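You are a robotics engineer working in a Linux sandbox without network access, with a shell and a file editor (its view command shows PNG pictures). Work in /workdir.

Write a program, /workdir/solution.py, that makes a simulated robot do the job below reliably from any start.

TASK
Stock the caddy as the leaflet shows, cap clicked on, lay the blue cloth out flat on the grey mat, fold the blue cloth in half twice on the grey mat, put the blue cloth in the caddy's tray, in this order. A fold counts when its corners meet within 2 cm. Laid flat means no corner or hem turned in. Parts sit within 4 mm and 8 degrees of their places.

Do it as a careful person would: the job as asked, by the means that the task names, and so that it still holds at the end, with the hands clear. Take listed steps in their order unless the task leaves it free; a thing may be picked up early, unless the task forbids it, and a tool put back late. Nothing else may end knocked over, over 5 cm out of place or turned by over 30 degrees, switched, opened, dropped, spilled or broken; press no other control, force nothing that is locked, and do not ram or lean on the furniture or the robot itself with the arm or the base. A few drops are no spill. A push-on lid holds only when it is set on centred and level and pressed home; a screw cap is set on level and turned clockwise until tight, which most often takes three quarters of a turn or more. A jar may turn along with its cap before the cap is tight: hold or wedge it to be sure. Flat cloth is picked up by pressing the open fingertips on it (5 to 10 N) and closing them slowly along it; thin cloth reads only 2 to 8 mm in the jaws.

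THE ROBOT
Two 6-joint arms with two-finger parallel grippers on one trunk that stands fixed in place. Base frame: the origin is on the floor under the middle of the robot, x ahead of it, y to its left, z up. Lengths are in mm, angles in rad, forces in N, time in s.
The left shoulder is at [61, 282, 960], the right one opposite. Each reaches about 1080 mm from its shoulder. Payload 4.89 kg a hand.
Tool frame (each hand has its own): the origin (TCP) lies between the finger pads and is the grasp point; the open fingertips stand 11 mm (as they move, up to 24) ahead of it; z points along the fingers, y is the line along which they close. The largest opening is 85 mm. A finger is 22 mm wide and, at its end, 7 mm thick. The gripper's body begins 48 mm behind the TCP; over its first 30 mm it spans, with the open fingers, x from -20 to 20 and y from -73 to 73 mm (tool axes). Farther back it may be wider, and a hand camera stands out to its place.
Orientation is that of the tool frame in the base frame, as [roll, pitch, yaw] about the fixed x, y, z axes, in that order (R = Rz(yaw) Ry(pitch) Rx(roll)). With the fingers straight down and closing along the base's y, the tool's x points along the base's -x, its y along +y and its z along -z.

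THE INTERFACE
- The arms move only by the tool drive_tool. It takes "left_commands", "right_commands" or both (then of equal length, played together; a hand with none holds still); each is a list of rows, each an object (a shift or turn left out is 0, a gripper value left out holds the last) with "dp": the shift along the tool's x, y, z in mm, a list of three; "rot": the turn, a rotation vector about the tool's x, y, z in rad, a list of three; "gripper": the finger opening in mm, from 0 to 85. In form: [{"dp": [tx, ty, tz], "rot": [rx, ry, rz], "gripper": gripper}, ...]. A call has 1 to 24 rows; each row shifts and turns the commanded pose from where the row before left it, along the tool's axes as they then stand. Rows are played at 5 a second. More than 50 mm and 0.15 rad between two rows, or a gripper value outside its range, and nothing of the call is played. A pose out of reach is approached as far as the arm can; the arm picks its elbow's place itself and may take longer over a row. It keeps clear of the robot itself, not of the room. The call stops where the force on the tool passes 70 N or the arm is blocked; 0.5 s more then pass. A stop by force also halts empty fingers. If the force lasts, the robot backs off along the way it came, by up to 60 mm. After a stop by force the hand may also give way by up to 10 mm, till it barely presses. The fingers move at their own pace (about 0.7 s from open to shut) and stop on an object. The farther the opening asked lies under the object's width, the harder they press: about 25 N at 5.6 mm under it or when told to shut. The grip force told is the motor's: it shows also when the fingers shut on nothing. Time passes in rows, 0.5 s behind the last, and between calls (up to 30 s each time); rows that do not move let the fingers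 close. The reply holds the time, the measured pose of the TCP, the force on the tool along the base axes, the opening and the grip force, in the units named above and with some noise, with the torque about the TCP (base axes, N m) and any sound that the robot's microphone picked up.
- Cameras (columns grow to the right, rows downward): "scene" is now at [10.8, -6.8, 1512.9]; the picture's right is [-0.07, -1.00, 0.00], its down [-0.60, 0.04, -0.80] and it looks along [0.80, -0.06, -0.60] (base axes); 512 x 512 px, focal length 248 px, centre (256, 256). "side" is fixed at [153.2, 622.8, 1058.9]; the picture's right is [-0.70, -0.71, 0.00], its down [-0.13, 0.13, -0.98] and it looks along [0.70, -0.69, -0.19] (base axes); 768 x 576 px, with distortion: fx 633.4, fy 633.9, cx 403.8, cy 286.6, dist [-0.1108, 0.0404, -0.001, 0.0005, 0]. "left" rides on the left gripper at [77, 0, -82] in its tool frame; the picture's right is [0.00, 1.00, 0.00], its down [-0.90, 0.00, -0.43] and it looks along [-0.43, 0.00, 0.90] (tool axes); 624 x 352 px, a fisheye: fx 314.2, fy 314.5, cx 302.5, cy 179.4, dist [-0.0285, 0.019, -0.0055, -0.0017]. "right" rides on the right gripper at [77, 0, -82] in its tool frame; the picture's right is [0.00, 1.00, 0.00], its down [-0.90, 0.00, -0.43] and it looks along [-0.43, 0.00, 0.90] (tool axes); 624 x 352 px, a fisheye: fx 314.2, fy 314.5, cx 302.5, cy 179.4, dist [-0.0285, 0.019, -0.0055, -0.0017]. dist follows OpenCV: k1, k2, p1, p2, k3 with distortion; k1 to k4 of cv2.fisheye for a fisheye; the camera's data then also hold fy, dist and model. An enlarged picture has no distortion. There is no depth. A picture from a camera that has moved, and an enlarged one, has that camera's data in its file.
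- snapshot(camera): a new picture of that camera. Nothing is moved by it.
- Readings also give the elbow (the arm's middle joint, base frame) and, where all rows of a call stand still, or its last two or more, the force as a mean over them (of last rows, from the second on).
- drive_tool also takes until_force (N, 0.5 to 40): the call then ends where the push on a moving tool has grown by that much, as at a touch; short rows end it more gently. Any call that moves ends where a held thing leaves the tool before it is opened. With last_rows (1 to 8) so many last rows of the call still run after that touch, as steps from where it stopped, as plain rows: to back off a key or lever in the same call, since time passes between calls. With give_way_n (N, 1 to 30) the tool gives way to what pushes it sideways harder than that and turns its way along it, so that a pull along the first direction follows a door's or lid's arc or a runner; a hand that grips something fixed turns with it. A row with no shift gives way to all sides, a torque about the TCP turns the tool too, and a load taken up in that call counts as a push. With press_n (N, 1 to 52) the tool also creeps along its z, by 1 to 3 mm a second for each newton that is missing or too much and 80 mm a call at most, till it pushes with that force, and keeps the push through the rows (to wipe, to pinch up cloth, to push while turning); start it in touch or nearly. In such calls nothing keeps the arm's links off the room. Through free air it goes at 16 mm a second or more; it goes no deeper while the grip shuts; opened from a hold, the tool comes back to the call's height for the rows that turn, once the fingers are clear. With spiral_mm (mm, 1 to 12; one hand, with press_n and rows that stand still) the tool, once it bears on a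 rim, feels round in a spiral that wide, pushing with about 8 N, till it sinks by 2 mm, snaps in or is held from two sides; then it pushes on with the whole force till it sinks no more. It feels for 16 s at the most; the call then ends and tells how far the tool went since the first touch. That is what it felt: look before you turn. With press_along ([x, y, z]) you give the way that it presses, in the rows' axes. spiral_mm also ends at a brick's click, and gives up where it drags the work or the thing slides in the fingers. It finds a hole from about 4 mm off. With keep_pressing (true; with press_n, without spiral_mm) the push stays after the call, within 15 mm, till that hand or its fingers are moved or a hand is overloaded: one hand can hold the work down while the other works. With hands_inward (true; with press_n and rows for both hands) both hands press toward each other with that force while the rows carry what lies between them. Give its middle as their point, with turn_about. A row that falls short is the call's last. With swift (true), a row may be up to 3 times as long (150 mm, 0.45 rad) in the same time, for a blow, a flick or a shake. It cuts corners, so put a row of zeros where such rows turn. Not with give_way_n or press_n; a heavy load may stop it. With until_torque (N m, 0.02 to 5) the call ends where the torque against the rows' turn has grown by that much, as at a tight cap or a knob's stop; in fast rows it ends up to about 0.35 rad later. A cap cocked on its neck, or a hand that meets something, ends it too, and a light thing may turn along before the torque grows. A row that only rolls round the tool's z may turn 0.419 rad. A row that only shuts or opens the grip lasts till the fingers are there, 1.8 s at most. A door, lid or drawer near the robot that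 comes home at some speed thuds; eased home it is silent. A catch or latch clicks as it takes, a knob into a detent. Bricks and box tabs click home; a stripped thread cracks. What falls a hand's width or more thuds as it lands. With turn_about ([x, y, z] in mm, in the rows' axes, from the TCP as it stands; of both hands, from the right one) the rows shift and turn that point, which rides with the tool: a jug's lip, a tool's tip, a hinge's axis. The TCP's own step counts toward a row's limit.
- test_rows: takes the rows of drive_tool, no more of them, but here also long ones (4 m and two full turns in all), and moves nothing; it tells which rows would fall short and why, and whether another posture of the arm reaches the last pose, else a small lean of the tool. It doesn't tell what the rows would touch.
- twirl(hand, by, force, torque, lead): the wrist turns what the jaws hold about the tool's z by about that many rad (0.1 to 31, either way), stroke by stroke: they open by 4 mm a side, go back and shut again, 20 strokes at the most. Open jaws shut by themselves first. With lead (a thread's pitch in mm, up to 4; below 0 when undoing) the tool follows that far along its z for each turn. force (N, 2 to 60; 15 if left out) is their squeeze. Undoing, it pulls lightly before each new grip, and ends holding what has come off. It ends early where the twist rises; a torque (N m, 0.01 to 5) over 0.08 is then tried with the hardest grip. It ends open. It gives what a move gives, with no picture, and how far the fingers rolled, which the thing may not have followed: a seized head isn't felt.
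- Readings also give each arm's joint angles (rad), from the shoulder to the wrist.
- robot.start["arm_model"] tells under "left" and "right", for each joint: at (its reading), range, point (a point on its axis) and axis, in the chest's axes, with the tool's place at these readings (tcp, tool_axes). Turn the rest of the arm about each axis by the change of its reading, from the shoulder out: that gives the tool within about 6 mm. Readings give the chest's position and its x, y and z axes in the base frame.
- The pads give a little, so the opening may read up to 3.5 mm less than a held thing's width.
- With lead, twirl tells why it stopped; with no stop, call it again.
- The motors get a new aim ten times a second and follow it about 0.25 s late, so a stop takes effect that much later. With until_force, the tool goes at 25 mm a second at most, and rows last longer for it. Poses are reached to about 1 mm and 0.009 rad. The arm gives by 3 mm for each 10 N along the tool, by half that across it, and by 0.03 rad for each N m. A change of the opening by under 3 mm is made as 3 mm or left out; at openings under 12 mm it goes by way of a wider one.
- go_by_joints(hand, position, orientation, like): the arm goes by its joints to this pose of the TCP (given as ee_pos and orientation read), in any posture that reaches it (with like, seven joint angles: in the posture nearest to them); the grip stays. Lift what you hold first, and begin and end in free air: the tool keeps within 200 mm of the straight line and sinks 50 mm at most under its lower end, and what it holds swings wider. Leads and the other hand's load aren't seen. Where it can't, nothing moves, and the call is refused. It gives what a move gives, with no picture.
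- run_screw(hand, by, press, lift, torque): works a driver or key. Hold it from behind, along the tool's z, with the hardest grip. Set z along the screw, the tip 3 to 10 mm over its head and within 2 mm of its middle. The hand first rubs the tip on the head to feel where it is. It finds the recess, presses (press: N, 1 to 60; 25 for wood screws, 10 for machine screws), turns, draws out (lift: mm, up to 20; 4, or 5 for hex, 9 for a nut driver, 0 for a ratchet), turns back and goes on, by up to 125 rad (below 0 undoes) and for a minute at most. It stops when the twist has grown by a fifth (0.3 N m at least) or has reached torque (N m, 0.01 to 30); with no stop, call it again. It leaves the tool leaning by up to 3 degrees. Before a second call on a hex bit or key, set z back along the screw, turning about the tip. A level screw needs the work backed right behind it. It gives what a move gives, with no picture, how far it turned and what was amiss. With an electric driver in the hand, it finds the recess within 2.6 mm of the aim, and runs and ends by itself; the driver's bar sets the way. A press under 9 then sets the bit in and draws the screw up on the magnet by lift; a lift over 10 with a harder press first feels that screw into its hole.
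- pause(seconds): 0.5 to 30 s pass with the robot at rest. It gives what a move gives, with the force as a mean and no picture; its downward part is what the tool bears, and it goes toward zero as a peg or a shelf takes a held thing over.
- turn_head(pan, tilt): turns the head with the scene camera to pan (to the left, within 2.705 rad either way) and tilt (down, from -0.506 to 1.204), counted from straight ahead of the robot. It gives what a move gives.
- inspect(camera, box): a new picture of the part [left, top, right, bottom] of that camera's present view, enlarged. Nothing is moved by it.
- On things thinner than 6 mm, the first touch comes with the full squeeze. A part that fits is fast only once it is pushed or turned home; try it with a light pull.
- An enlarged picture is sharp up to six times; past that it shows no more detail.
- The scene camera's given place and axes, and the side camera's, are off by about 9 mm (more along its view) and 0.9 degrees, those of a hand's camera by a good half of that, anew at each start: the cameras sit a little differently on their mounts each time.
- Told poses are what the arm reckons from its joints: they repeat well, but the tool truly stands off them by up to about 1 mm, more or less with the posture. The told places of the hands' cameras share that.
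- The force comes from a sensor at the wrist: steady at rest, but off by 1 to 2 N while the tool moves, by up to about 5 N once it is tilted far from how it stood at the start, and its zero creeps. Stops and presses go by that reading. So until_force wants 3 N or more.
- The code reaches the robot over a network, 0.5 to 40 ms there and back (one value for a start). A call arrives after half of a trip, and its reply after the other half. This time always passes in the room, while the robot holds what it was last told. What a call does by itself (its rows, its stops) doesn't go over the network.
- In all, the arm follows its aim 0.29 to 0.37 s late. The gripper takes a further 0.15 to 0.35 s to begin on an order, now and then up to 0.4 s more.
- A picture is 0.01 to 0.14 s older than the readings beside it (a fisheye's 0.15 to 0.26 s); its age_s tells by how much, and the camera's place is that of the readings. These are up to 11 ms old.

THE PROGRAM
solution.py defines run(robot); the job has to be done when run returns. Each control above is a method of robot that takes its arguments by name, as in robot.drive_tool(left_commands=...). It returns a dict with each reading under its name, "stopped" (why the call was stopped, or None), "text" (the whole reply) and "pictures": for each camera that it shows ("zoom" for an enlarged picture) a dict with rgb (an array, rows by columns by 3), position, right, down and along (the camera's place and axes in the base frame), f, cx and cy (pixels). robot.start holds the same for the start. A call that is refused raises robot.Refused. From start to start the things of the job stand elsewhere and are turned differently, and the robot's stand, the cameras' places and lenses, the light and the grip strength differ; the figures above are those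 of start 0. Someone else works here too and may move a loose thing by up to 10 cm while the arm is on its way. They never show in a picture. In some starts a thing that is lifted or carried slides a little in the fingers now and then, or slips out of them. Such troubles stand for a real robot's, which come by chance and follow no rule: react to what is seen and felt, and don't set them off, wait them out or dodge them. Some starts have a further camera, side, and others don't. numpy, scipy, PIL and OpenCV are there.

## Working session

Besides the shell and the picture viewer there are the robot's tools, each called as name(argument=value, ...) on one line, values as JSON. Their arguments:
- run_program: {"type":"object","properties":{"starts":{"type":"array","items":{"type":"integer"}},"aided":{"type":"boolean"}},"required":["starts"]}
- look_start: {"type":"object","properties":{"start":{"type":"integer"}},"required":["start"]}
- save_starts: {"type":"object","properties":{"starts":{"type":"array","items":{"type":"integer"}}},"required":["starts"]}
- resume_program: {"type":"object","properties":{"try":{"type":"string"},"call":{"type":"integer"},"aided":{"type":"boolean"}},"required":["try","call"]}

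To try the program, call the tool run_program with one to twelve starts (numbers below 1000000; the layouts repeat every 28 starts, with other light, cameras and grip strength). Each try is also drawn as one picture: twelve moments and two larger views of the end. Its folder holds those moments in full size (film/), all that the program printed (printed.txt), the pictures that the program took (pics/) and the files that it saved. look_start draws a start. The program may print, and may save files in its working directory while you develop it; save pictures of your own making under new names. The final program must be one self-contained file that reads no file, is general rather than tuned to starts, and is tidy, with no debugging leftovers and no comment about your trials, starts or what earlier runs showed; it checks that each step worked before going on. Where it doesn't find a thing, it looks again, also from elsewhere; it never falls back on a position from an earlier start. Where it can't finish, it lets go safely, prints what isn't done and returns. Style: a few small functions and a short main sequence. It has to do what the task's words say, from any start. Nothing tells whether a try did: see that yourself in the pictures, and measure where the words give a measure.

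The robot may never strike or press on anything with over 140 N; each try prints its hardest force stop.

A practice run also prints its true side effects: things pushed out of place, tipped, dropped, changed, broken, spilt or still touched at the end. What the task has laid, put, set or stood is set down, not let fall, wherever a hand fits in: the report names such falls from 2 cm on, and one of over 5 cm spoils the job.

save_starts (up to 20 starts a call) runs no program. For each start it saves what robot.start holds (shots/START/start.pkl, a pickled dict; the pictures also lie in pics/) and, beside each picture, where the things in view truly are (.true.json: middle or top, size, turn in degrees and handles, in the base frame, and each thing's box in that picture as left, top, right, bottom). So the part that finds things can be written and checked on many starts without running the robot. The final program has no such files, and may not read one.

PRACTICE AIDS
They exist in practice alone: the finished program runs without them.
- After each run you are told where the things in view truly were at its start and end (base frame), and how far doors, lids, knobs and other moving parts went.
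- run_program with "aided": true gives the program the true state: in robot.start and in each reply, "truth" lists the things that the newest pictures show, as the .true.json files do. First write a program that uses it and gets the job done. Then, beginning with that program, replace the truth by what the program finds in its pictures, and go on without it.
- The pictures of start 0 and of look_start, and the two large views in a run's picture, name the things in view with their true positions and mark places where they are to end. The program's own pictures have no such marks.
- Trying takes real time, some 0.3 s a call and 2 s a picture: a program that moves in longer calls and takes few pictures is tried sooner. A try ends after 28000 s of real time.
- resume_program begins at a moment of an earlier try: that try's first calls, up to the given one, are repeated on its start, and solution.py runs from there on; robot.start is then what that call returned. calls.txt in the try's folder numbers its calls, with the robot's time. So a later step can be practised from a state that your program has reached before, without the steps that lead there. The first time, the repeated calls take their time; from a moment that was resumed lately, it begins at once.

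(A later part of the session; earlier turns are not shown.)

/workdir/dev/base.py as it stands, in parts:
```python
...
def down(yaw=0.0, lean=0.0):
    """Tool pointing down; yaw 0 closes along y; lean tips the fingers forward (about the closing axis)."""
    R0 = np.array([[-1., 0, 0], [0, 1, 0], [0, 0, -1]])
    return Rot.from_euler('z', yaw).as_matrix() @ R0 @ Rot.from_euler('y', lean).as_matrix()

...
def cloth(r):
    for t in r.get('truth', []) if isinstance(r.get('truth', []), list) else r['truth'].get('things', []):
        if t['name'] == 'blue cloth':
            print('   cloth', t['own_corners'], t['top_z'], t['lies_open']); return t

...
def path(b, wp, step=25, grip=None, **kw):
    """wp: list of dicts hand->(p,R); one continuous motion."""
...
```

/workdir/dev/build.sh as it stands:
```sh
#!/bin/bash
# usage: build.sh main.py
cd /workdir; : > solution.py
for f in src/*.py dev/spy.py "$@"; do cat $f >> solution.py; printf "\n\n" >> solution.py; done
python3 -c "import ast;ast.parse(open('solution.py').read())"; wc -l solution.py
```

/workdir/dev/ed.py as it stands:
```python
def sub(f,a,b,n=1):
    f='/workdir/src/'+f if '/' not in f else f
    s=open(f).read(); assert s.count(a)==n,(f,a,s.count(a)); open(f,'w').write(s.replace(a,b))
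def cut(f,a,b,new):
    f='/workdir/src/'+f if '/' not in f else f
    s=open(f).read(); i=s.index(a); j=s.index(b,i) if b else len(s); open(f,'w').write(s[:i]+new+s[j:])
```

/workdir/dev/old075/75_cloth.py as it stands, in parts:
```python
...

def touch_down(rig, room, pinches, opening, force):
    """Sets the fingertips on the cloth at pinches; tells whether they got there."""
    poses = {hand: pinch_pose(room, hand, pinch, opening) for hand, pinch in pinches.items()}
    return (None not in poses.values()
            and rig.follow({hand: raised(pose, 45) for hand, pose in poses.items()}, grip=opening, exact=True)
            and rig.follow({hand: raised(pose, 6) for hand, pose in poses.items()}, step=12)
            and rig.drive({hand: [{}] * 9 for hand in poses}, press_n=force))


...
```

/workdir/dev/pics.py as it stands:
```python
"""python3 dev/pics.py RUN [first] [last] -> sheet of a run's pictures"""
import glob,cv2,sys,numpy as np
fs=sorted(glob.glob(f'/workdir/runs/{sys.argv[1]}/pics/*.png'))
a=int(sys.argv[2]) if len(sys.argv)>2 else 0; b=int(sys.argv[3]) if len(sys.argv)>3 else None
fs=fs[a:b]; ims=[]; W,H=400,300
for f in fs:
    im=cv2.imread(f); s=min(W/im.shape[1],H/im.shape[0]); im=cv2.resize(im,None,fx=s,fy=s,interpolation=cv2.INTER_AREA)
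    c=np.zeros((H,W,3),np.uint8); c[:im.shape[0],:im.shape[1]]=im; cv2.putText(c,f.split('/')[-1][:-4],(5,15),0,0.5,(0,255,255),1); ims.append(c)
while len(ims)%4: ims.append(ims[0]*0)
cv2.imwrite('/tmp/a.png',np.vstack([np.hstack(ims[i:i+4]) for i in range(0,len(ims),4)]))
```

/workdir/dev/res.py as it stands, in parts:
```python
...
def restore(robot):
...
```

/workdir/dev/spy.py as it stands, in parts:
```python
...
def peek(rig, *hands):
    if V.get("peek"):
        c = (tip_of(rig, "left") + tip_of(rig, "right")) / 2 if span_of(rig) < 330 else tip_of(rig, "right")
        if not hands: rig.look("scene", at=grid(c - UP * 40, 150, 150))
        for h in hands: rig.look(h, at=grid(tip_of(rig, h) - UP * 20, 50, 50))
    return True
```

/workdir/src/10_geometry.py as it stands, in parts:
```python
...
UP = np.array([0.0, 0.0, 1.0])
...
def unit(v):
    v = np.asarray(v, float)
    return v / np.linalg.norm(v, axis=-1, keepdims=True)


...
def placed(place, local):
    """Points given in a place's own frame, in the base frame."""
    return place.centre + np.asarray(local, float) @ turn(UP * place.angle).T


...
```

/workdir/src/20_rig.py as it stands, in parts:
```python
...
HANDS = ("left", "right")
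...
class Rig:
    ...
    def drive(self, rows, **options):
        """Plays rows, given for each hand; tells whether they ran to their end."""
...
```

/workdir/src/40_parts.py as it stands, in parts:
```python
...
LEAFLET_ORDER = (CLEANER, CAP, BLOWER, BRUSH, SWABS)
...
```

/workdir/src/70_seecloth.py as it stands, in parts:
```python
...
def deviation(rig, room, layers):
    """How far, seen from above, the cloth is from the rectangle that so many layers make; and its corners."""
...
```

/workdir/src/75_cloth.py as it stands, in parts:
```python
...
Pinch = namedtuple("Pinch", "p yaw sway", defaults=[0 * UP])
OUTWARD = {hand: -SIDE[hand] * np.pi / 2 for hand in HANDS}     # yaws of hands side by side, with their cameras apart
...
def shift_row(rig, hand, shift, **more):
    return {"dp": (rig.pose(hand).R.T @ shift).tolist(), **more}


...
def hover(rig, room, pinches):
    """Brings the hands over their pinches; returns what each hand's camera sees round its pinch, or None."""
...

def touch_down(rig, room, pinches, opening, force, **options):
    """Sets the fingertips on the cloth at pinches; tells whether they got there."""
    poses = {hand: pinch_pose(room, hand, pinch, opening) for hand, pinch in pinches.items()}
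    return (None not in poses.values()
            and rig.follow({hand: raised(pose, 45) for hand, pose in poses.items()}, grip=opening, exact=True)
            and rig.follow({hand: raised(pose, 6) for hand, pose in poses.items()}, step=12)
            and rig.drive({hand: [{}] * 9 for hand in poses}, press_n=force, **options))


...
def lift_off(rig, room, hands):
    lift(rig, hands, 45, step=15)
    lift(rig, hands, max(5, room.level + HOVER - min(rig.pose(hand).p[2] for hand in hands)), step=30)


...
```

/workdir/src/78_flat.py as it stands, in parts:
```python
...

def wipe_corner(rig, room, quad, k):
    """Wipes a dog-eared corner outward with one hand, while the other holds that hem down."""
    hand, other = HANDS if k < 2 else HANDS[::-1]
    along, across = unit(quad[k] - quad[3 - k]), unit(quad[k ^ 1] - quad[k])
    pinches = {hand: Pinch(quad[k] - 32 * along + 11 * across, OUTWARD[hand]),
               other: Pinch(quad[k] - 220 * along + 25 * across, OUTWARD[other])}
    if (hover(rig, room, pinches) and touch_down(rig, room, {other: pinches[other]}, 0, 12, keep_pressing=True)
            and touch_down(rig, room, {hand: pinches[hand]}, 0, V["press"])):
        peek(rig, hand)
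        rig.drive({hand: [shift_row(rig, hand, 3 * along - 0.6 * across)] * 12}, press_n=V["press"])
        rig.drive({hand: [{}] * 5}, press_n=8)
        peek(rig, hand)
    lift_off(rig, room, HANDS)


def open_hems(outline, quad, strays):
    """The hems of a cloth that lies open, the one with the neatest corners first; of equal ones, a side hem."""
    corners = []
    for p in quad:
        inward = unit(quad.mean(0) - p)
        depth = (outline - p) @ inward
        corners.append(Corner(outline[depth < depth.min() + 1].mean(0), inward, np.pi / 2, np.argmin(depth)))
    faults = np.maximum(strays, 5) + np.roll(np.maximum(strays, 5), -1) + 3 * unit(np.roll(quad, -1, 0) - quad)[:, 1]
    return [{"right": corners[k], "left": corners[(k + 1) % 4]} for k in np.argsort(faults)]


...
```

View /tmp/a.png

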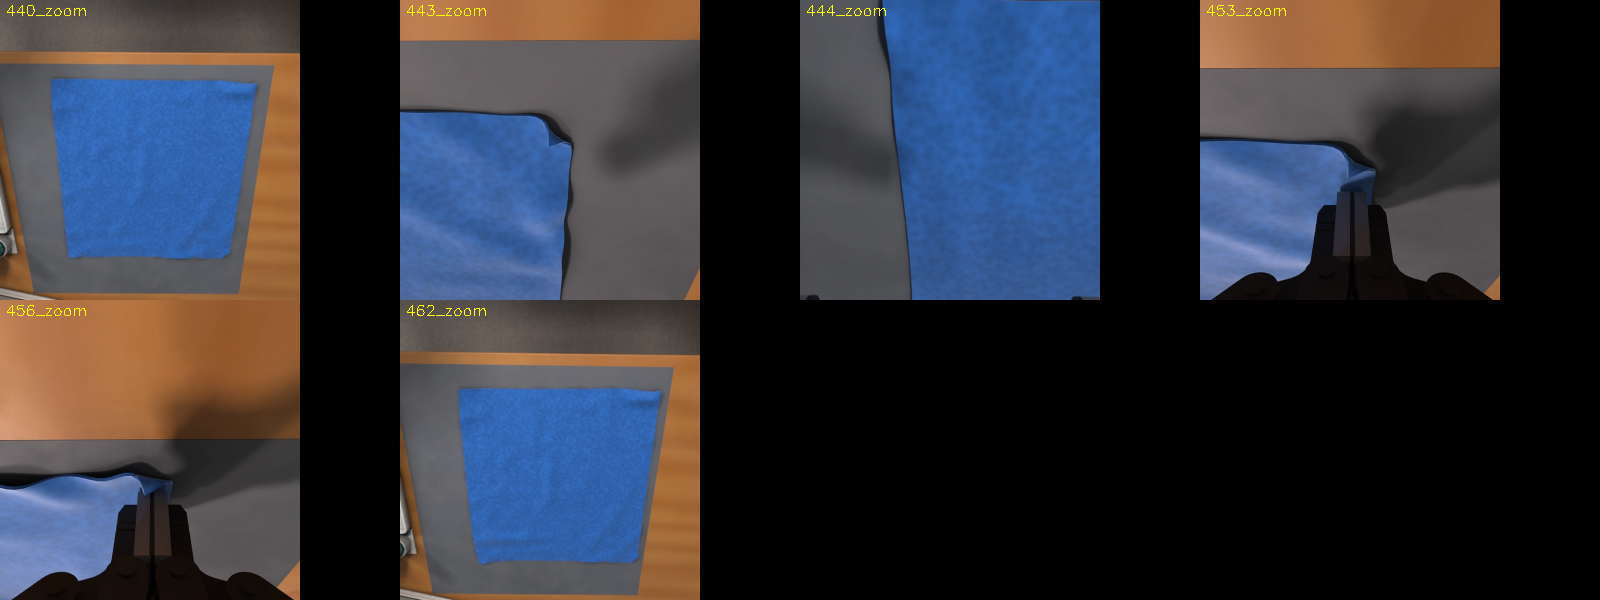

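```bash
cd /workdir; cat dev/res.py dev/ed.py; python3 - <<'E'
import re
s=open('src/78_flat.py').read()
a=s.index('def wipe_corner'); b=s.index('def open_hems')
new='''def wipe_corner(rig, room, quad, k):
    """Brushes a dog-ear outward with one hand, just over the cloth, while the other holds that hem down."""
    hand, other = HANDS if k < 2 else HANDS[::-1]
    along, across = unit(quad[k] - quad[3 - k]), unit(quad[k ^ 1] - quad[k])
    pinches = {hand: Pinch(quad[k] - 40 * along + V["in"] * across, OUTWARD[hand]),
               other: Pinch(quad[k] - 220 * along + 60 * across, OUTWARD[other])}
    if (hover(rig, room, pinches) and touch_down(rig, room, {other: pinches[other]}, 0, 12, keep_pressing=True)
            and touch_down(rig, room, {hand: pinches[hand]}, 0, 3)):
        rig.drive({hand: [shift_row(rig, hand, V["up"] * UP), {}, {}]})
        for _ in range(3):
            rig.drive({hand: [shift_row(rig, hand, 3 * along - V["out"] * across)] * 5})
            peek(rig, hand)
    lift_off(rig, room, HANDS)


'''
open('src/78_flat.py','w').write(s[:a]+new+s[b:])
E
cat > /tmp/c1.py <<'E'
V = {"up": 2.5, "peek": 1, "in": 22, "out": 1.3}
def run(robot):
    rig, room = restore(robot)
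    room.seated = list(LEAFLET_ORDER); room.cloth = placed(room.mat, (-36, 26, 0))
    error, quad = deviation(rig, room, 1)
    wipe_corner(rig, room, quad, 0)
    deviation(rig, room, 1)
E
python3 dev/res.py 075_start104 /tmp/c1.py
```

```text
"""python3 dev/res.py RUN main.py -> builds solution.py with restore() for that run"""
import sys,re,subprocess
import numpy as np
run,main=sys.argv[1:3]
L=open(f'/workdir/runs/{run}/log.txt').read().split('\n')
tab=next(l for l in L if l.startswith('## table'))
m=[eval(x) for x in re.findall(r'\[[^\]]*,[^\]]*\]',tab)][:3]
g=next(l for l in L if l.startswith('## gains'))[9:]
def place(l):
    a=re.search(r'\(\[([^\]]*)\], ([-\d.]+)\)',l); return [float(x) for x in a[1].split()],float(a[2])
mats=[place(l) for l in L if l.startswith('## calib')]
mat=(np.mean([x[0] for x in mats],0).tolist(),float(np.mean([x[1] for x in mats])))
cad=[place(l) for l in L if l.startswith('## caddy') and float(l.split()[-1])>0.6][-1]
code=f'''
def restore(robot):
    spy = Spy(robot)
    spy.start = dict(robot.start); spy.start["pictures"] = {{c: robot.snapshot(camera=c)["pictures"][c] for c in ("scene", "left", "right")}}
    rig = Rig(spy)
    rig.mounts = dict(zip(("scene", "left", "right"), map(np.array, {m})))
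    rig.gains = {{k: np.array(v) for k, v in {g}.items()}}
    room = Room(Place(np.array({mat[0]}), {mat[1]}), find_table(rig.lens("scene"), {mat[0][2]}), None)
    room.edge = Place(placed(room.mat, (-215, 0, 0)), room.mat.angle)
    room.caddy = Place(np.array({cad[0]}), {cad[1]})
    trace("table", *{m}); trace("gains", {g})
    trace("calib", room.mat); trace("caddy", room.caddy, 1.0)
    return rig, room
'''
open('/tmp/_res.py','w').write(code+open(main).read())
subprocess.run(['bash','/workdir/dev/build.sh','/tmp/_res.py'])
def sub(f,a,b,n=1):
    f='/workdir/src/'+f if '/' not in f else f
    s=open(f).read(); assert s.count(a)==n,(f,a,s.count(a)); open(f,'w').write(s.replace(a,b))
def cut(f,a,b,new):
    f='/workdir/src/'+f if '/' not in f else f
    s=open(f).read(); i=s.index(a); j=s.index(b,i) if b else len(s); open(f,'w').write(s[:i]+new+s[j:])
1853 solution.py
```

resume_program(try="075_start104", call=383, aided=true)

```text
start 104: the program ran to its end; ended at 797 s after 30 calls; force stops 0; side effects: none; picture: runs/077_start104/film.png
truly, at the start (base frame, mm): screen cleaner middle [811.0, 163.0, 786.0], turned -76.0 degrees; dust blower middle [876.0, 276.0, 796.0], turned -93.0 degrees; lens brush middle [917.0, 212.0, 787.0], turned -68.0 degrees; swab tube middle [969.0, 244.0, 781.0], turned -89.0 degrees; sprayer cap middle [874.0, 203.0, 753.0], turned -75.0 degrees; blue cloth middle [756.0, 256.0, 757.0], its own corners [[801.0, 354.0, 741.0], [755.0, 279.0, 741.0], [644.0, 172.0, 741.0], [820.0, 243.0, 741.0]], 21% lying open; grey mat top [825.0, -50.0, 740.0], turned -90.0 degrees; caddy's tray top [775.0, -372.0, 744.0], turned -90.0 degrees; screen care caddy middle [800.0, -372.0, 753.0], turned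 -90.0 degrees
truly, at the end (base frame, mm): screen cleaner middle [908.0, -291.0, 790.0], turned -77.0 degrees; dust blower middle [909.0, -354.0, 800.0], turned -75.0 degrees; lens brush middle [909.0, -409.0, 791.0], turned -68.0 degrees; swab tube middle [908.0, -458.0, 785.0], turned -77.0 degrees; sprayer cap middle [908.0, -291.0, 829.0], turned -75.0 degrees; blue cloth middle [793.0, -23.0, 741.0], its own corners [[648.0, 127.0, 748.0], [645.0, -165.0, 743.0], [941.0, -174.0, 741.0], [941.0, 120.0, 750.0]], 100% lying open; grey mat top [825.0, -50.0, 740.0], turned -90.0 degrees; caddy's tray top [775.0, -372.0, 744.0], turned -90.0 degrees
```

```bash
cd /workdir; tail -32 runs/077_start104/log.txt | cut -c1-220; python3 dev/pics.py 077_start104 4
```

```text
4 766.5 drive left=16 right=16 l[921.0, 86.0, 835.3] F[0.3, -0.1, -0.8] w70.9 g0.1 r[883.6, -100.6, 833.5] F[-0.5, 0.3, 0.8] w70.5 g0.1
      T leaflet [[1148.0, -165.0, 873.0], 0]
      T screen care caddy [[800.0, -372.0, 753.0], 0]
5 767.3 drive left=1 right=1 l[921.1, 86.0, 835.3] F[0.0, -0.2, -0.7] w70.9 g0.0 r[883.6, -100.6, 833.5] F[-0.6, 0.2, 0.8] w70.5 g0.0
6 None inspe camera=left box=[201, 53, 407, 201]
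7 None inspe camera=right box=[199, 84, 401, 253]
8 769.5 drive right=4 r[882.0, -99.9, 808.8] F[0.2, -0.4, 0.8] w0.0 g30.7
9 771.0 drive right=4 r[881.6, -99.8, 770.0] F[0.0, -0.3, 0.7] w0.0 g30.7
10 773.4 drive right=9 press_n=12 keep_pressing=True r[882.1, -99.7, 765.0] F[-0.9, -1.0, 11.3] w0.0 g30.2 !!  |  {'right_still pressing with': 12}
11 774.8 drive left=4 l[922.2, 86.4, 811.1] F[0.0, -0.4, -0.9] w0.0 g28.8 !!  |  {'right_still pressing with': 12}
12 776.1 drive left=3 l[922.1, 86.4, 810.8] F[-0.2, -0.8, -0.9] w0.0 g29.2 !!  |  {'right_still pressing with': 12}
13 777.5 drive left=4 l[922.2, 85.8, 771.8] F[-0.8, -0.8, -0.6] w0.0 g28.7 !!  |  {'right_still pressing with': 12}
14 779.9 drive left=9 press_n=3 l[922.2, 84.0, 767.2] F[-0.5, -0.3, 2.5] w0.0 g28.8 !!  |  {'right_still pressing with': 12}
      T blue cloth [[793.0, -23.0, 741.0], [[648.0, 127.0, 748.0], [645.0, -166.0, 743.0], [941.0, -174.0, 741.0], [933.0, 109.0, 747.0]], 1.0, 748.0]
15 781.2 drive left=3 l[922.0, 84.1, 767.5] F[0.0, -0.3, -0.6] w0.0 g28.7 !!  |  {'right_still pressing with': 12}
16 782.8 drive left=5 l[928.3, 98.3, 767.7] F[0.0, -1.1, -0.7] w0.0 g29.1 !!  |  {'right_still pressing with': 12}
      T blue cloth [[793.0, -23.0, 741.0], [[648.0, 127.0, 748.0], [645.0, -165.0, 743.0], [941.0, -174.0, 741.0], [933.0, 112.0, 747.0]], 1.0, 748.0]
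17 None inspe camera=left box=[178, 113, 426, 258]
18 784.5 drive left=5 l[934.9, 113.4, 767.9] F[-0.4, -1.1, -0.4] w0.0 g28.9 !!  |  {'right_still pressing with': 12}
      T blue cloth [[793.0, -23.0, 741.0], [[648.0, 127.0, 748.0], [645.0, -165.0, 743.0], [941.0, -174.0, 741.0], [942.0, 122.0, 746.0]], 1.0, 748.0]
19 None inspe camera=left box=[178, 113, 426, 258]
20 786.2 drive left=5 l[941.6, 127.7, 767.4] F[-0.4, -0.7, -0.8] w0.0 g29.4 !!  |  {'right_still pressing with': 12}
      T blue cloth [[793.0, -23.0, 741.0], [[648.0, 127.0, 748.0], [645.0, -165.0, 743.0], [941.0, -174.0, 741.0], [944.0, 123.0, 743.0]], 1.0, 748.0]
21 None inspe camera=left box=[178, 113, 426, 258]
22 787.9 drive left=4 right=4 l[938.2, 122.1, 815.0] F[-0.5, -1.0, -1.5] w0.0 g28.7 r[882.0, -99.6, 803.5] F[-0.2, -0.2, 0.6] w0.0 g30.6
      T blue cloth [[793.0, -23.0, 741.0], [[648.0, 127.0, 748.0], [645.0, -165.0, 743.0], [941.0, -174.0, 741.0], [941.0, 120.0, 750.0]], 1.0, 750.0]
23 789.1 drive left=3 right=3 l[937.6, 122.4, 903.0] F[-0.6, -1.2, -1.0] w0.0 g29.0 r[881.8, -99.6, 889.3] F[0.1, -0.2, -0.2] w0.0 g30.2
24 792.8 drive left=14 l[599.0, 478.9, 1101.3] F[-0.7, -0.9, -0.8] w0.0 g29.6
25 796.6 drive right=16 r[719.2, -25.6, 1152.6] F[0.3, -0.2, 0.7] w85.2 g0.0
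26 797.4 drive right=1 r[719.1, -25.6, 1152.8] F[0.3, -0.3, 0.7] w85.2 g0.0
27 None inspe camera=right box=[173, 7, 427, 235]
## gaps 1 1.011 [296.96 296.15 295.84 297.74] [1.72 2.29 3.88 3.18]
```

View /tmp/a.png

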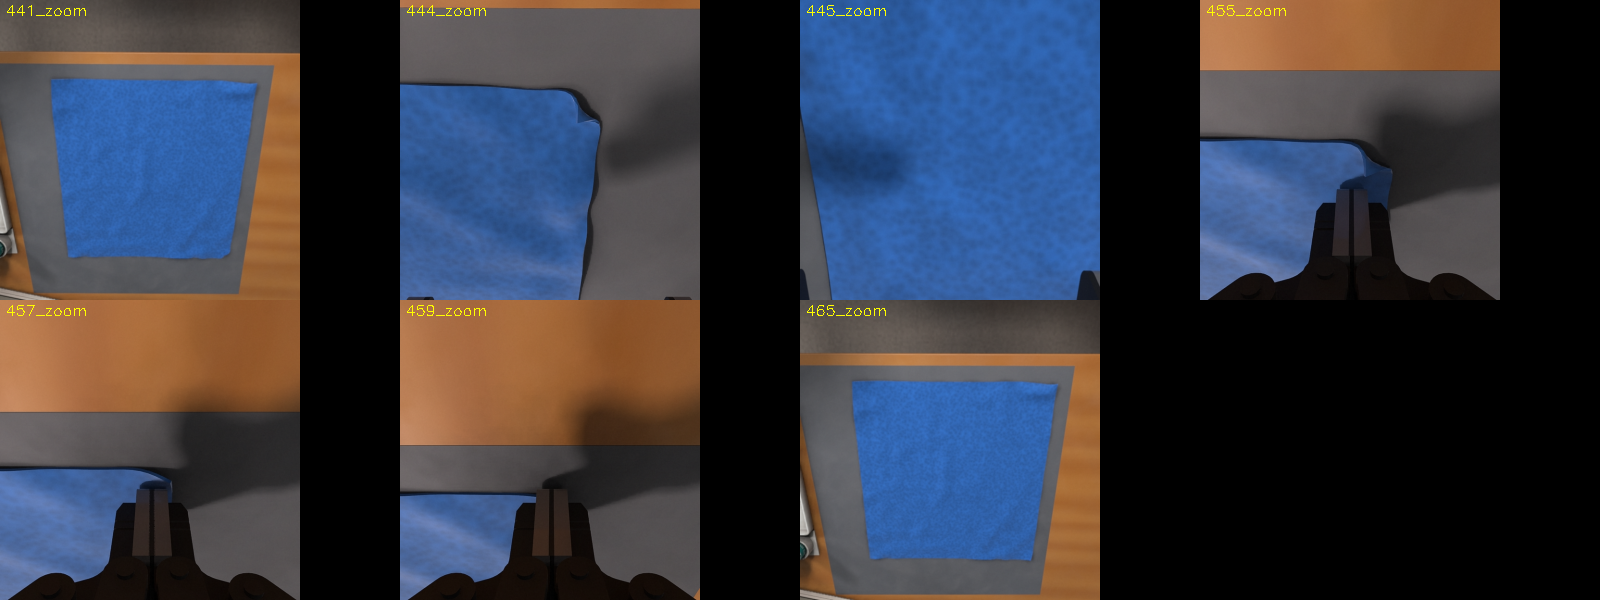

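```bash
cd /workdir; python3 - <<'E'
import sys; sys.path.insert(0,'dev')
from ed import *
cut('78_flat.py','def wipe_corner','def open_hems','''def brush_corner(rig, room, quad, k):
    """Brushes a dog-ear outward, with the fingertips just over the cloth."""
    hand, outward = HANDS[k // 2], unit(quad[k] - quad.mean(0))
    pinches = {hand: Pinch(quad[k] - 48 * outward, OUTWARD[hand])}
    if hover(rig, room, pinches) and touch_down(rig, room, pinches, 0, 3):
        rig.drive({hand: [shift_row(rig, hand, 2.5 * UP), {}, {}]})
        rig.drive({hand: [shift_row(rig, hand, 3.4 * outward)] * 15})
    lift_off(rig, room, [hand])


''')
sub('75_cloth.py','opening, force, **options):','opening, force):')
sub('75_cloth.py','press_n=force, **options))','press_n=force))')
E
cat > /tmp/c1.py <<'E'
V = {"peek": 1}
def run(robot):
    rig, room = restore(robot)
    room.seated = list(LEAFLET_ORDER); room.cloth = placed(room.mat, (-36, 26, 0))
    error, quad = deviation(rig, room, 1)
    brush_corner(rig, room, quad, 0)
    deviation(rig, room, 1)
E
python3 dev/res.py 075_start104 /tmp/c1.py; grep -n "^## gaps\|^## state" runs/075_start106/log.txt
```

```text
1848 solution.py
412:## state 0.228 [123.5  105.18 248.9  149.56] [31.54  9.27 15.45 23.89]
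451:## state 0.953 [294.27 290.57 288.66 287.28] [32.32  6.66  8.09  7.68]
495:## gaps 1 0.997 [295.42 295.92 293.71 293.82] [ 2.94 10.01  3.75  3.14]
498:## state 0.996 [295.05 295.84 295.33 293.68] [ 6.03 10.11  6.28  4.03]
542:## gaps 1 1.008 [295.99 297.29 298.14 294.67] [8.34 1.76 3.99 2.25]
545:## state 1.015 [297.32 298.11 299.74 293.76] [6.89 1.45 5.03 3.33]
589:## gaps 1 1.008 [296.8  297.35 295.78 294.84] [2.47 8.3  1.87 3.3 ]
628:## gaps 2 1.029 [296.97 148.86 302.44 150.39] [3.22 2.47 3.65 3.55]
669:## gaps 4 1.080 [150.64 152.82 154.75 154.39] [3.13 1.98 2.63 4.16]
730:## gaps 4 1.054 [151.62 148.71 154.29 151.57] [5.35 2.22 4.11 2.55]
```

resume_program(try="075_start104", call=383, aided=true)

```text
start 104: the program ran to its end; ended at 788 s after 21 calls; force stops 0; side effects: none; picture: runs/078_start104/film.png
truly, at the start (base frame, mm): screen cleaner middle [811.0, 163.0, 786.0], turned -76.0 degrees; dust blower middle [876.0, 276.0, 796.0], turned -93.0 degrees; lens brush middle [917.0, 212.0, 787.0], turned -68.0 degrees; swab tube middle [969.0, 244.0, 781.0], turned -89.0 degrees; sprayer cap middle [874.0, 203.0, 753.0], turned -75.0 degrees; blue cloth middle [756.0, 256.0, 757.0], its own corners [[801.0, 354.0, 741.0], [755.0, 279.0, 741.0], [644.0, 172.0, 741.0], [820.0, 243.0, 741.0]], 21% lying open; grey mat top [825.0, -50.0, 740.0], turned -90.0 degrees; caddy's tray top [775.0, -372.0, 744.0], turned -90.0 degrees; screen care caddy middle [800.0, -372.0, 753.0], turned -90.0 degrees
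truly, at the end (base frame, mm): screen cleaner middle [908.0, -291.0, 790.0], turned -77.0 degrees; dust blower middle [909.0, -354.0, 800.0], turned -75.0 degrees; lens brush middle [909.0, -409.0, 791.0], turned -68.0 degrees; swab tube middle [908.0, -458.0, 785.0], turned -77.0 degrees; sprayer cap middle [908.0, -291.0, 829.0], turned -75.0 degrees; blue cloth middle [819.0, 2.0, 741.0], its own corners [[675.0, 153.0, 748.0], [671.0, -139.0, 743.0], [965.0, -150.0, 741.0], [967.0, 140.0, 749.0]], 100% lying open; grey mat top [825.0, -50.0, 740.0], turned -90.0 degrees; caddy's tray top [775.0, -372.0, 744.0], turned -90.0 degrees
```

```bash
cd /workdir; tail -22 runs/078_start104/log.txt | cut -c1-220; python3 dev/res.py 075_start106 /tmp/c1.py
```

```text
3 None inspe camera=right box=[174, 9, 428, 237]
## gaps 1 1.006 [296.31 297.3  295.92 294.87] [8.54 3.66 3.84 2.62]
4 766.5 drive left=16 l[909.4, 90.1, 834.5] F[-0.7, -0.3, -0.5] w70.9 g0.1
      T leaflet [[1148.0, -165.0, 873.0], 0]
5 767.3 drive left=1 l[909.4, 90.1, 834.5] F[-0.7, -0.6, -0.7] w70.9 g0.0
6 None inspe camera=left box=[204, 65, 402, 215]
7 769.4 drive left=4 l[909.2, 90.3, 811.0] F[-0.5, -1.0, -0.6] w0.0 g28.6
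8 770.7 drive left=3 l[909.2, 90.2, 811.0] F[-0.2, -0.7, -1.2] w0.0 g28.8
9 772.1 drive left=4 l[910.0, 89.4, 771.4] F[-0.5, -0.7, -0.8] w0.0 g29.0
10 774.5 drive left=9 press_n=3 l[910.2, 88.4, 766.1] F[-1.6, -0.5, 3.2] w0.0 g28.8
11 775.8 drive left=3 l[910.2, 88.4, 766.3] F[-0.8, -0.8, -0.1] w0.0 g28.7
12 779.4 drive left=15 l[946.1, 122.9, 766.6] F[-0.8, -1.2, -0.9] w0.0 g29.2
      T blue cloth [[806.0, -11.0, 741.0], [[662.0, 141.0, 748.0], [657.0, -152.0, 743.0], [952.0, -164.0, 741.0], [955.0, 130.0, 748.0]], 1.0, 748.0]
13 780.9 drive left=4 l[942.9, 120.0, 813.5] F[-0.9, -2.1, -1.5] w0.0 g28.9
      T blue cloth [[809.0, -7.0, 744.0], [[665.0, 143.0, 748.0], [661.0, -149.0, 743.0], [956.0, -159.0, 741.0], [953.0, 130.0, 792.0]], 0.98, 792.0]
14 782.1 drive left=3 l[941.7, 120.2, 891.9] F[-0.8, -1.7, -0.8] w0.0 g28.8
      T blue cloth [[819.0, 2.0, 741.0], [[675.0, 153.0, 748.0], [671.0, -139.0, 743.0], [965.0, -150.0, 741.0], [967.0, 140.0, 749.0]], 1.0, 749.0]
15 786.0 drive left=15 l[599.1, 479.2, 1098.7] F[-0.7, -1.5, -0.6] w0.0 g28.8
16 786.9 drive right=1 r[719.0, -25.2, 1153.1] F[0.2, -0.5, 0.6] w85.2 g0.0
17 787.7 drive right=1 r[719.0, -25.2, 1153.1] F[0.1, -0.4, 0.5] w85.2 g0.0
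18 None inspe camera=right box=[174, 9, 428, 236]
## gaps 1 1.002 [296.5  295.01 294.56 295.21] [3.14 4.07 3.4  3.29]
1848 solution.py
```

resume_program(try="075_start106", call=355, aided=true)

```text
start 106: the program ran to its end; ended at 745 s after 21 calls; force stops 0; side effects: none; picture: runs/079_start106/film.png
truly, at the start (base frame, mm): screen cleaner middle [1030.0, 191.0, 786.0], turned -51.0 degrees; dust blower middle [931.0, 260.0, 796.0], turned -96.0 degrees; lens brush middle [831.0, 207.0, 787.0], turned -124.0 degrees; swab tube middle [914.0, 354.0, 781.0], turned -109.0 degrees; sprayer cap middle [952.0, 182.0, 753.0], turned -122.0 degrees; blue cloth middle [756.0, 256.0, 757.0], its own corners [[801.0, 354.0, 741.0], [755.0, 279.0, 741.0], [644.0, 172.0, 741.0], [820.0, 243.0, 741.0]], 21% lying open; grey mat top [825.0, -50.0, 740.0], turned -90.0 degrees; caddy's tray top [775.0, -372.0, 744.0], turned -90.0 degrees; screen care caddy middle [800.0, -372.0, 753.0], turned -90.0 degrees
truly, at the end (base frame, mm): screen cleaner middle [908.0, -290.0, 790.0], turned -50.0 degrees; dust blower middle [909.0, -353.0, 800.0], turned -66.0 degrees; lens brush middle [908.0, -409.0, 791.0], turned -123.0 degrees; swab tube middle [908.0, -458.0, 785.0], turned -108.0 degrees; sprayer cap middle [908.0, -290.0, 829.0], turned -107.0 degrees; blue cloth middle [797.0, -18.0, 741.0], its own corners [[650.0, 134.0, 741.0], [649.0, -161.0, 743.0], [937.0, -169.0, 751.0], [946.0, 123.0, 749.0]], 99% lying open; grey mat top [825.0, -50.0, 740.0], turned -90.0 degrees; caddy's tray top [775.0, -372.0, 744.0], turned -90.0 degrees
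```

```bash
cd /workdir; tail -26 runs/079_start106/log.txt | cut -c1-220
```

```text
## gains {'scene': [1.011, 1.0, 0.955], 'left': [1.016, 1.0, 0.961], 'right': [0.96, 1.0, 0.975]}
## calib ([824.76 -49.57 740.14], -0.001)
## caddy ([ 775.26 -372.57  740.12], 0.007) 1.000
1 718.7 drive right=1 r[717.8, -23.1, 1152.9] F[1.2, -1.1, -0.1] w85.0 g0.1
2 719.5 drive right=1 r[717.7, -23.0, 1153.0] F[1.0, -0.9, -0.1] w85.0 g0.0
3 None inspe camera=right box=[173, 11, 423, 236]
## gaps 1 1.006 [295.82 297.1  297.5  294.45] [8.04 1.09 3.95 1.86]
4 724.3 drive left=16 l[903.4, 90.9, 834.7] F[0.9, 0.0, 0.6] w70.7 g0.1
      T leaflet [[1125.0, -124.0, 873.0], 0]
5 725.1 drive left=1 l[903.7, 90.9, 834.3] F[1.0, -0.2, -0.5] w70.7 g0.1
6 None inspe camera=left box=[195, 65, 404, 232]
7 727.2 drive left=4 l[902.9, 90.6, 809.8] F[0.6, -0.5, -0.1] w0.0 g26.7
8 728.5 drive left=3 l[903.8, 89.7, 810.9] F[1.3, -0.3, -0.4] w0.0 g27.0
9 729.9 drive left=4 l[903.1, 90.5, 770.8] F[0.9, -1.0, 0.8] w0.0 g26.7
10 732.3 drive left=9 press_n=3 l[903.2, 89.9, 765.7] F[0.3, 0.0, 2.6] w0.0 g26.2
11 733.5 drive left=3 l[903.2, 89.6, 766.9] F[0.6, -0.3, 0.0] w0.0 g26.6
12 737.2 drive left=15 l[939.1, 126.0, 766.7] F[0.6, -1.0, 0.2] w0.0 g26.7
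      T blue cloth [[797.0, -18.0, 741.0], [[650.0, 134.0, 741.0], [649.0, -161.0, 743.0], [937.0, -169.0, 751.0], [948.0, 125.0, 742.0]], 0.99, 751.0]
13 738.6 drive left=4 l[936.0, 124.7, 812.2] F[0.7, 0.0, 0.1] w0.0 g26.7
      T blue cloth [[797.0, -18.0, 741.0], [[650.0, 134.0, 741.0], [649.0, -161.0, 743.0], [937.0, -169.0, 751.0], [946.0, 123.0, 749.0]], 0.99, 751.0]
14 739.8 drive left=3 l[935.8, 124.5, 890.8] F[0.4, 0.3, 0.1] w0.0 g26.6
15 743.5 drive left=15 l[601.1, 480.7, 1100.6] F[1.0, -0.3, -0.3] w0.0 g26.4
16 744.3 drive right=1 r[717.5, -23.5, 1153.1] F[1.8, 0.5, 0.0] w85.0 g0.0
17 745.1 drive right=1 r[717.5, -23.4, 1153.1] F[1.8, 0.6, 0.1] w85.0 g0.2
18 None inspe camera=right box=[173, 11, 423, 236]
## gaps 1 1.013 [296.67 296.61 296.1  297.92] [2.64 1.36 3.5  1.81]
```

```bash
cd /workdir; grep -h "^## gaps 1" runs/075*/log.txt; cat src/45_caddy.py src/50_room.py
```

```text
## gaps 1 1.003 [295.02 296.84 295.39 294.85] [2.11 1.13 2.95 1.9 ]
## gaps 1 1.002 [294.24 296.2  295.67 296.18] [2.88 2.64 2.99 1.59]
## gaps 1 0.991 [298.3  292.78 291.98 291.91] [2.01 4.64 1.9  3.14]
## gaps 1 1.002 [298.05 296.35 295.45 292.48] [2.84 1.64 3.35 2.67]
## gaps 1 0.998 [294.81 294.83 293.71 295.22] [3.23 3.81 1.63 3.2 ]
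## gaps 1 0.993 [294.81 296.98 292.41 293.09] [ 3.16 10.84  2.73  4.11]
## gaps 1 1.005 [296.27 296.99 295.77 294.91] [8.56 3.24 3.49 2.92]
## gaps 1 1.004 [295.44 298.67 295.12 294.25] [3.24 9.2  1.1  4.23]
## gaps 1 1.010 [293.43 297.18 296.98 298.34] [8.98 1.83 3.87 1.87]
## gaps 1 0.998 [296.53 293.75 293.1  296.96] [3.01 4.02 2.69 3.74]
## gaps 1 0.997 [295.42 295.92 293.71 293.82] [ 2.94 10.01  3.75  3.14]
## gaps 1 1.008 [295.99 297.29 298.14 294.67] [8.34 1.76 3.99 2.25]
## gaps 1 1.008 [296.8  297.35 295.78 294.84] [2.47 8.3  1.87 3.3 ]
## gaps 1 0.992 [294.79 295.74 292.87 292.27] [2.62 3.87 2.52 3.88]
## gaps 1 1.002 [296.9  295.12 294.95 295.34] [2.74 3.08 3.88 3.23]
## gaps 1 0.997 [296.48 293.35 294.56 295.11] [2.73 3.81 3.07 2.48]
## gaps 1 0.995 [296.27 293.56 294.11 293.93] [2.66 4.92 1.83 2.88]
## gaps 1 1.002 [296.62 295.3  294.4  295.55] [2.54 4.78 2.67 3.28]
# ---------------------------------------------------------------- finding the caddy

# The caddy's own frame: the origin is on the table under the middle of the tray, the sockets lie along +x.
TRAY_SIDE, FLOOR, WALL, RIM = 210.0, 4.0, 22.0, 26.0
CAP_SEAT = 72.0                                 # the cap's mouth over the cleaner's foot
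SOCKETS = np.array([[133, 82, RIM], [133, 20, RIM], [133, -36, RIM], [133, -85, RIM]])
SOCKET_RADII = ((16, 20.5), (13, 17.3), (8, 12.2), (11, 15.2))
OUTLINE = np.array([edge for t in np.linspace(-90, 90, 9) for edge in (     # points of its top, and the way out
    [(-108, t, WALL), (-1, 0, 0)], [(158, t, FLOOR), (1, 0, 0)], [(t, -108, WALL), (0, -1, 0)], [(t, 108, WALL), (0, 1, 0)])])


def rims_match(view, centres, angle, margin, sockets=range(4)):
    """How well the sockets' bright rims fit the picture, for each place of the caddy, from 0 to 1."""
    total = 0
    for socket in sockets:
        middle = centres[:, None] + turn(UP * angle) @ SOCKETS[socket]
        for radius, out in zip(SOCKET_RADII[socket], (-1, 1)):
            rim, beside = (view.sample(middle + RING * (radius + out * d)) for d in (-min(margin, 2), margin))
            total = total + np.nansum(contrast("white", rim, beside), -1)
    return total / (2 * len(RING) * len(sockets))


def outline_match(view, centres, angle, margin):
    """How well the caddy's outline fits the picture, for each place of the caddy, from 0 to 1."""
    tops, out = np.moveaxis(OUTLINE @ turn(UP * angle).T, 1, 0)
    points = centres[:, None] + tops
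    points[np.sum((view.position - points) * out, -1) > 0, 2] = centres[0, 2]
    margin = max(margin, 2 * view.pixel_size(centres[0]))
    inner, outer = (view.sample(points + out * d) for d in (-margin, margin))
    edges = np.maximum(painted("white", inner) - painted("white", outer), contrast("white", inner, outer))
    return np.nansum(edges, -1) / np.maximum(np.isfinite(edges).sum(-1), 30)


def fit_caddy(view, caddy, reach):
    """The caddy's place by its outline, and how well that fits."""
    near, angle = caddy
    stages = [(np.arange(-3, 4) * 0.015, (9, 1.5, 3.0)), (np.arange(-2, 3) * 0.004, (1.5, 0.5, 1.5))]
    for turns, stage in [(np.arange(-8, 9) * 0.06, (reach, 8, 8.0))] * (reach > 9) + stages:
        found = [(*climb(lambda at, margin: outline_match(view, at, a, margin), near, [stage]), a) for a in angle + turns]
        near, score, angle = max(found, key=lambda item: item[1] - 0.1 * abs(item[2] - angle))
    return Place(near, angle), score


def find_caddy(view, near, reach):
    """The caddy in a wide view: a white square of the tray's size with the sockets along one side."""
    points = grid(near + UP * 12, reach, 3)
    rgb = np.nan_to_num(view.sample(points))
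    pale = painted("white", rgb) > 0.5
    bright = pale & (rgb[..., 2] > 0.7 * np.percentile(rgb[pale, 2], 90)) if pale.any() else pale
    count, labels = cv2.connectedComponents(opened(bright, 21).astype(np.uint8))
    found = []
    for k in range(1, count):
        box = cv2.minAreaRect(points[labels == k][:, :2].astype(np.float32))
        if all(0.7 < side / TRAY_SIDE < 1.3 for side in box[1]):
            corners = cv2.boxPoints(box)
            found += [fit_caddy(view, Place(at_height(box[0], near[2]), angle_of(corners[i] - corners[i - 1])), 32)
                      for i in range(4)]
    return max(found, key=lambda item: item[1] + rims_match(view, item[0].centre[None], item[0].angle, 3)[0],
               default=(None, 0.0))
# ---------------------------------------------------------------- what is on the table

HOVER = 150.0                                   # TCP over the table, with the fingers clear of all parts


class Room:
    def __init__(self, mat, table, edge):
        self.mat, self.table, self.edge = mat, table, edge
        self.level = mat.centre[2]
        self.caddy = None
        self.cloth = mat.centre                 # where the cloth was last seen or put
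        self.tried = []                         # tips of the cloth that were of no use
        self.lies = {}                          # where each loose part was last seen or put
        self.seated = []
        self.walls, self.heap = [], []          # balls for the leaflet, and for the cloth

    def home(self, part):
        """Where a part belongs."""
        return Lie(placed(self.caddy, at_height(SOCKETS[part.socket], FLOOR + CAP_SEAT * (part is CAP))), UP)

    def balls(self, but=None, paint=None):
        """The parts and the sockets as balls; with a paint, only the pieces that have it."""
        lies = {**self.lies, **{part: self.home(part) for part in self.seated}}
        balls = [ball for part, lie in lies.items() if part is not but for ball in part.balls(lie, paint)]
        if paint in ("white", None):
            balls += [(*placed(self.caddy, at - UP * r), r) for at, (_, r) in zip(SOCKETS, SOCKET_RADII)]
        if paint is None:
            balls += [(*placed(self.caddy, top - UP * 4), 4) for top, _ in OUTLINE]
        return balls

    def level_at(self, p):
        """The height of what lies under a point: the table, or the caddy's floor."""
        x, y, _ = (p - self.caddy.centre) @ turn(UP * self.caddy.angle)
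        return self.level + FLOOR * bool(-108 < x < 158 and abs(y) < 108)


def rest(rig, *hands):
    """Takes hands up and out of the head's view; one that has not got there then goes straight."""
    for level in (940, 0):
        for hand in hands:
            if np.linalg.norm(rig.pose(hand).p - rest_pose(hand).p) > 20:
                rig.move(hand, *rig.over(hand, rest_pose(hand), level), step=48)


def camera_over(hand, target, height, yaws):
    """A pose in reach from which the hand's camera sees a point in the middle of its picture."""
    poses = []
    for lean in (0.0, 0.2, 0.4, 0.6):
        for yaw in yaws:
            R = facing_down(yaw, lean)
            sight = R @ unit([-0.3, 0, 1])
            poses.append(Pose(target + sight * height / sight[2] - R @ [77, 0, -82], R))
    return next((pose for pose in poses if slack(hand, pose) > 0 and pose.p[0] > 450), None)


def sightings(rig, room, first=None):
    """Yields views of the table, each with the middle and reach of the patch that it shows:
    from the head, and then from the hands."""
    patches = [room.mat.centre + [40, dy, 0] for dy in (400, 0, -400, 800, -800)]
    patches = [patch for patch in patches if within(room.table, patch) > 80]
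    if first is not None:
        patches.sort(key=lambda patch: np.linalg.norm(patch - first))
    rest(rig, *HANDS)
    for patch in patches:
        yield rig.look("scene", at=grid(patch + UP * 20, 270, 270)), patch, 270
    for patch in patches:
        hand = "left" if patch[1] > 0 else "right"
        for yaw in (0.0, -SIDE[hand]):
            pose = camera_over(hand, patch, 400, [yaw])
            if pose and rig.move(hand, *rig.over(hand, pose, room.level + 250), grip=85, exact=True):
                yield rig.look(hand), patch, 270
        rest(rig, hand)


def note_clutter(room, view, patch, reach):
    """Notes the cloth, and the foot of the standing leaflet, as things to keep clear of."""
    points = grid(patch + [60, 0, 0], (reach + 60, reach), 6)
    rgb = view.sample(points)
    on_mat = abs((points - room.mat.centre) @ turn(UP * room.mat.angle))[..., :2].max(-1) < MAT_SIDE / 2 + 8
    pale = ndimage.binary_closing((painted("white", rgb) > 0.3) & ~on_mat, iterations=2)
    pale = ndimage.binary_opening(pale, np.ones((25, 6)))
    foot = pale & ~np.roll(pale, 1, 0) & (np.linalg.norm(points - room.caddy.centre, axis=-1) > 210)
    heap = view.onto(points[opened(painted("blue", rgb) > 0.5, 3)][::3], room.level + 22)
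    room.heap = [b for b in room.heap if abs(b[1] - patch[1]) > reach] + [np.r_[p, 10] for p in heap]
    room.walls = [b for b in room.walls if abs(b[1] - patch[1]) > reach] + \
                 [np.r_[p + UP * z, 4] for p in points[foot][::2] for z in range(10, 270, 30)]


def spot(room, part, view, near, reach, lying=False, needed=0.4):
    """Looks for a loose part in one view and notes it; tells how well it fits there, or 0."""
    view = only_table(view, room.table, room.level, room.balls(but=part, paint=part.body))
    near = at_height(near, room.level_at(near))
    last = room.lies.get(part, Lie(near, UP))
    lie, score = find_standing(part, view, near, reach)
    if lying and score < 0.7:
        fallen, fit = find_lying(part, view, near, reach)
        lie, score = (fallen, fit) if fit > score + (0.1 if stands(last) else -0.1) else (lie, score)
    trace("spot", part.name, lie, score)
    if score > needed:
        room.lies[part] = cap_lie(view, lie, last.axis) if part is CAP else lie
    return score * (score > needed)


def survey(rig, room):
    """Looks over the table till all loose parts are found; the clearest sight of each counts."""
    fits = {part: 0.4 for part in SEARCH_ORDER if part not in room.seated}
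    room.lies.clear()
    for view, patch, reach in sightings(rig, room):
        from_head = view.position[0] < 300
        if from_head:
            note_clutter(room, view, patch, reach)
        for part, fit in fits.items():
            if fit < 0.55:
                fits[part] = spot(room, part, view, patch, reach, lying=True, needed=fit) or fit
        if min(fits.values()) > (0.55 if from_head else 0.4):
            return


def survey_caddy(rig, room):
    first = room.caddy.centre if room.caddy else room.mat.centre - [0, 400, 0]
    for view, patch, reach in sightings(rig, room, first):
        caddy, score = find_caddy(view, patch, reach)
        trace("caddy", caddy, score)
        if score > 0.6:
            room.caddy = caddy
            return
    raise Trouble("the caddy is not found")


def touch_table(rig, hand, spot):
    """The table's height, felt with the shut fingertips."""
    start = Pose(spot + UP * (tip_ahead(0) + 45), facing_down(0))
    rig.move(hand, *rig.over(hand, start, spot[2] + 220), grip=0)
    for depth, step in ((100, 5), (8, 1)):
        rig.move(hand, raised(rig.pose(hand), -depth), step=step, until_force=4)
        if not rig.reading["stopped"]:
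            raise Trouble("the table is not felt")
        level = rig.pose(hand).p[2] - tip_ahead(0) + 0.3 * max(0, rig.reading[hand + "_wrist_force"][2])
        rig.move(hand, raised(rig.pose(hand), 4))
    return level


def get_bearings(rig):
    """Finds the mat and the table's height, and by them how the three cameras truly sit."""
    rest(rig, *HANDS)
    for pan, tilt in ((-0.05, 0.72), (0.3, 0.6), (-0.4, 0.6), (0, 0.95)):
        rig.turn_head(pan, tilt)
        mat = guess_mat(rig.lens("scene"))
        if mat is not None:
            break
    else:
        raise Trouble("the mat is not found")
    overview = rig.look("scene", at=grid(mat.centre, 270, 270))
    _, mat, _ = calibrate([overview], mat, [100, 100, 50, 0.3], (3, 0.005))
    mat = Place(at_height(mat.centre, touch_table(rig, "right", placed(mat, (-80, -60, 0)))), mat.angle)
    found, seen = [], []
    for hand in ("right", "left"):
        views, s = [], SIDE[hand]
        for dx, dy, height, yaw in ((-90, 0, 290, 0), (-150, -120, 165, 1.57), (-150, 160, 165, -1.57),
                                    (30, 150, 165, -2.6), (40, 140, 165, 0)):
            pose = Pose(placed(mat, (dx, s * dy, height)), facing_down(s * yaw))
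            if slack(hand, pose) > 0 and rig.move(hand, *rig.over(hand, pose, mat.centre[2] + HOVER), grip=85, exact=True):
                views.append(rig.look(hand))
        rest(rig, hand)
        rig.mounts[hand], place, support = calibrate(views, mat, [50, 50, 0.3, 0.1], (5, 0.009))
        trace("calib", hand, rig.mounts[hand], place, support)
        if support < 100:
            raise Trouble("the mat's edges are not seen")
        found.append(place)
        seen += views
        rig.gains[hand] = white_balance(views[0], place)
    mat = Place(at_height(np.mean([place.centre for place in found], 0), mat.centre[2]),
                np.mean([place.angle for place in found]))
    rig.mounts["scene"], _, _ = calibrate([overview], mat, [0.3, 0.3, 0.3, 0.001], (9, 0.016))
    rig.gains["scene"] = white_balance(overview, mat)
    table, edge = find_table(rig.lens("scene"), mat.centre[2]), find_edge(seen, mat)
    trace("edge", edge)
    trace("table", *(rig.mounts[c].round(5).tolist() for c in ("scene", "left", "right")))
    trace("gains", {k: np.round(v, 3).tolist() for k, v in rig.gains.items()})
    if table is None or edge is None:
        raise Trouble("the table's edge is not seen")
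    return Room(mat, table, edge)
```

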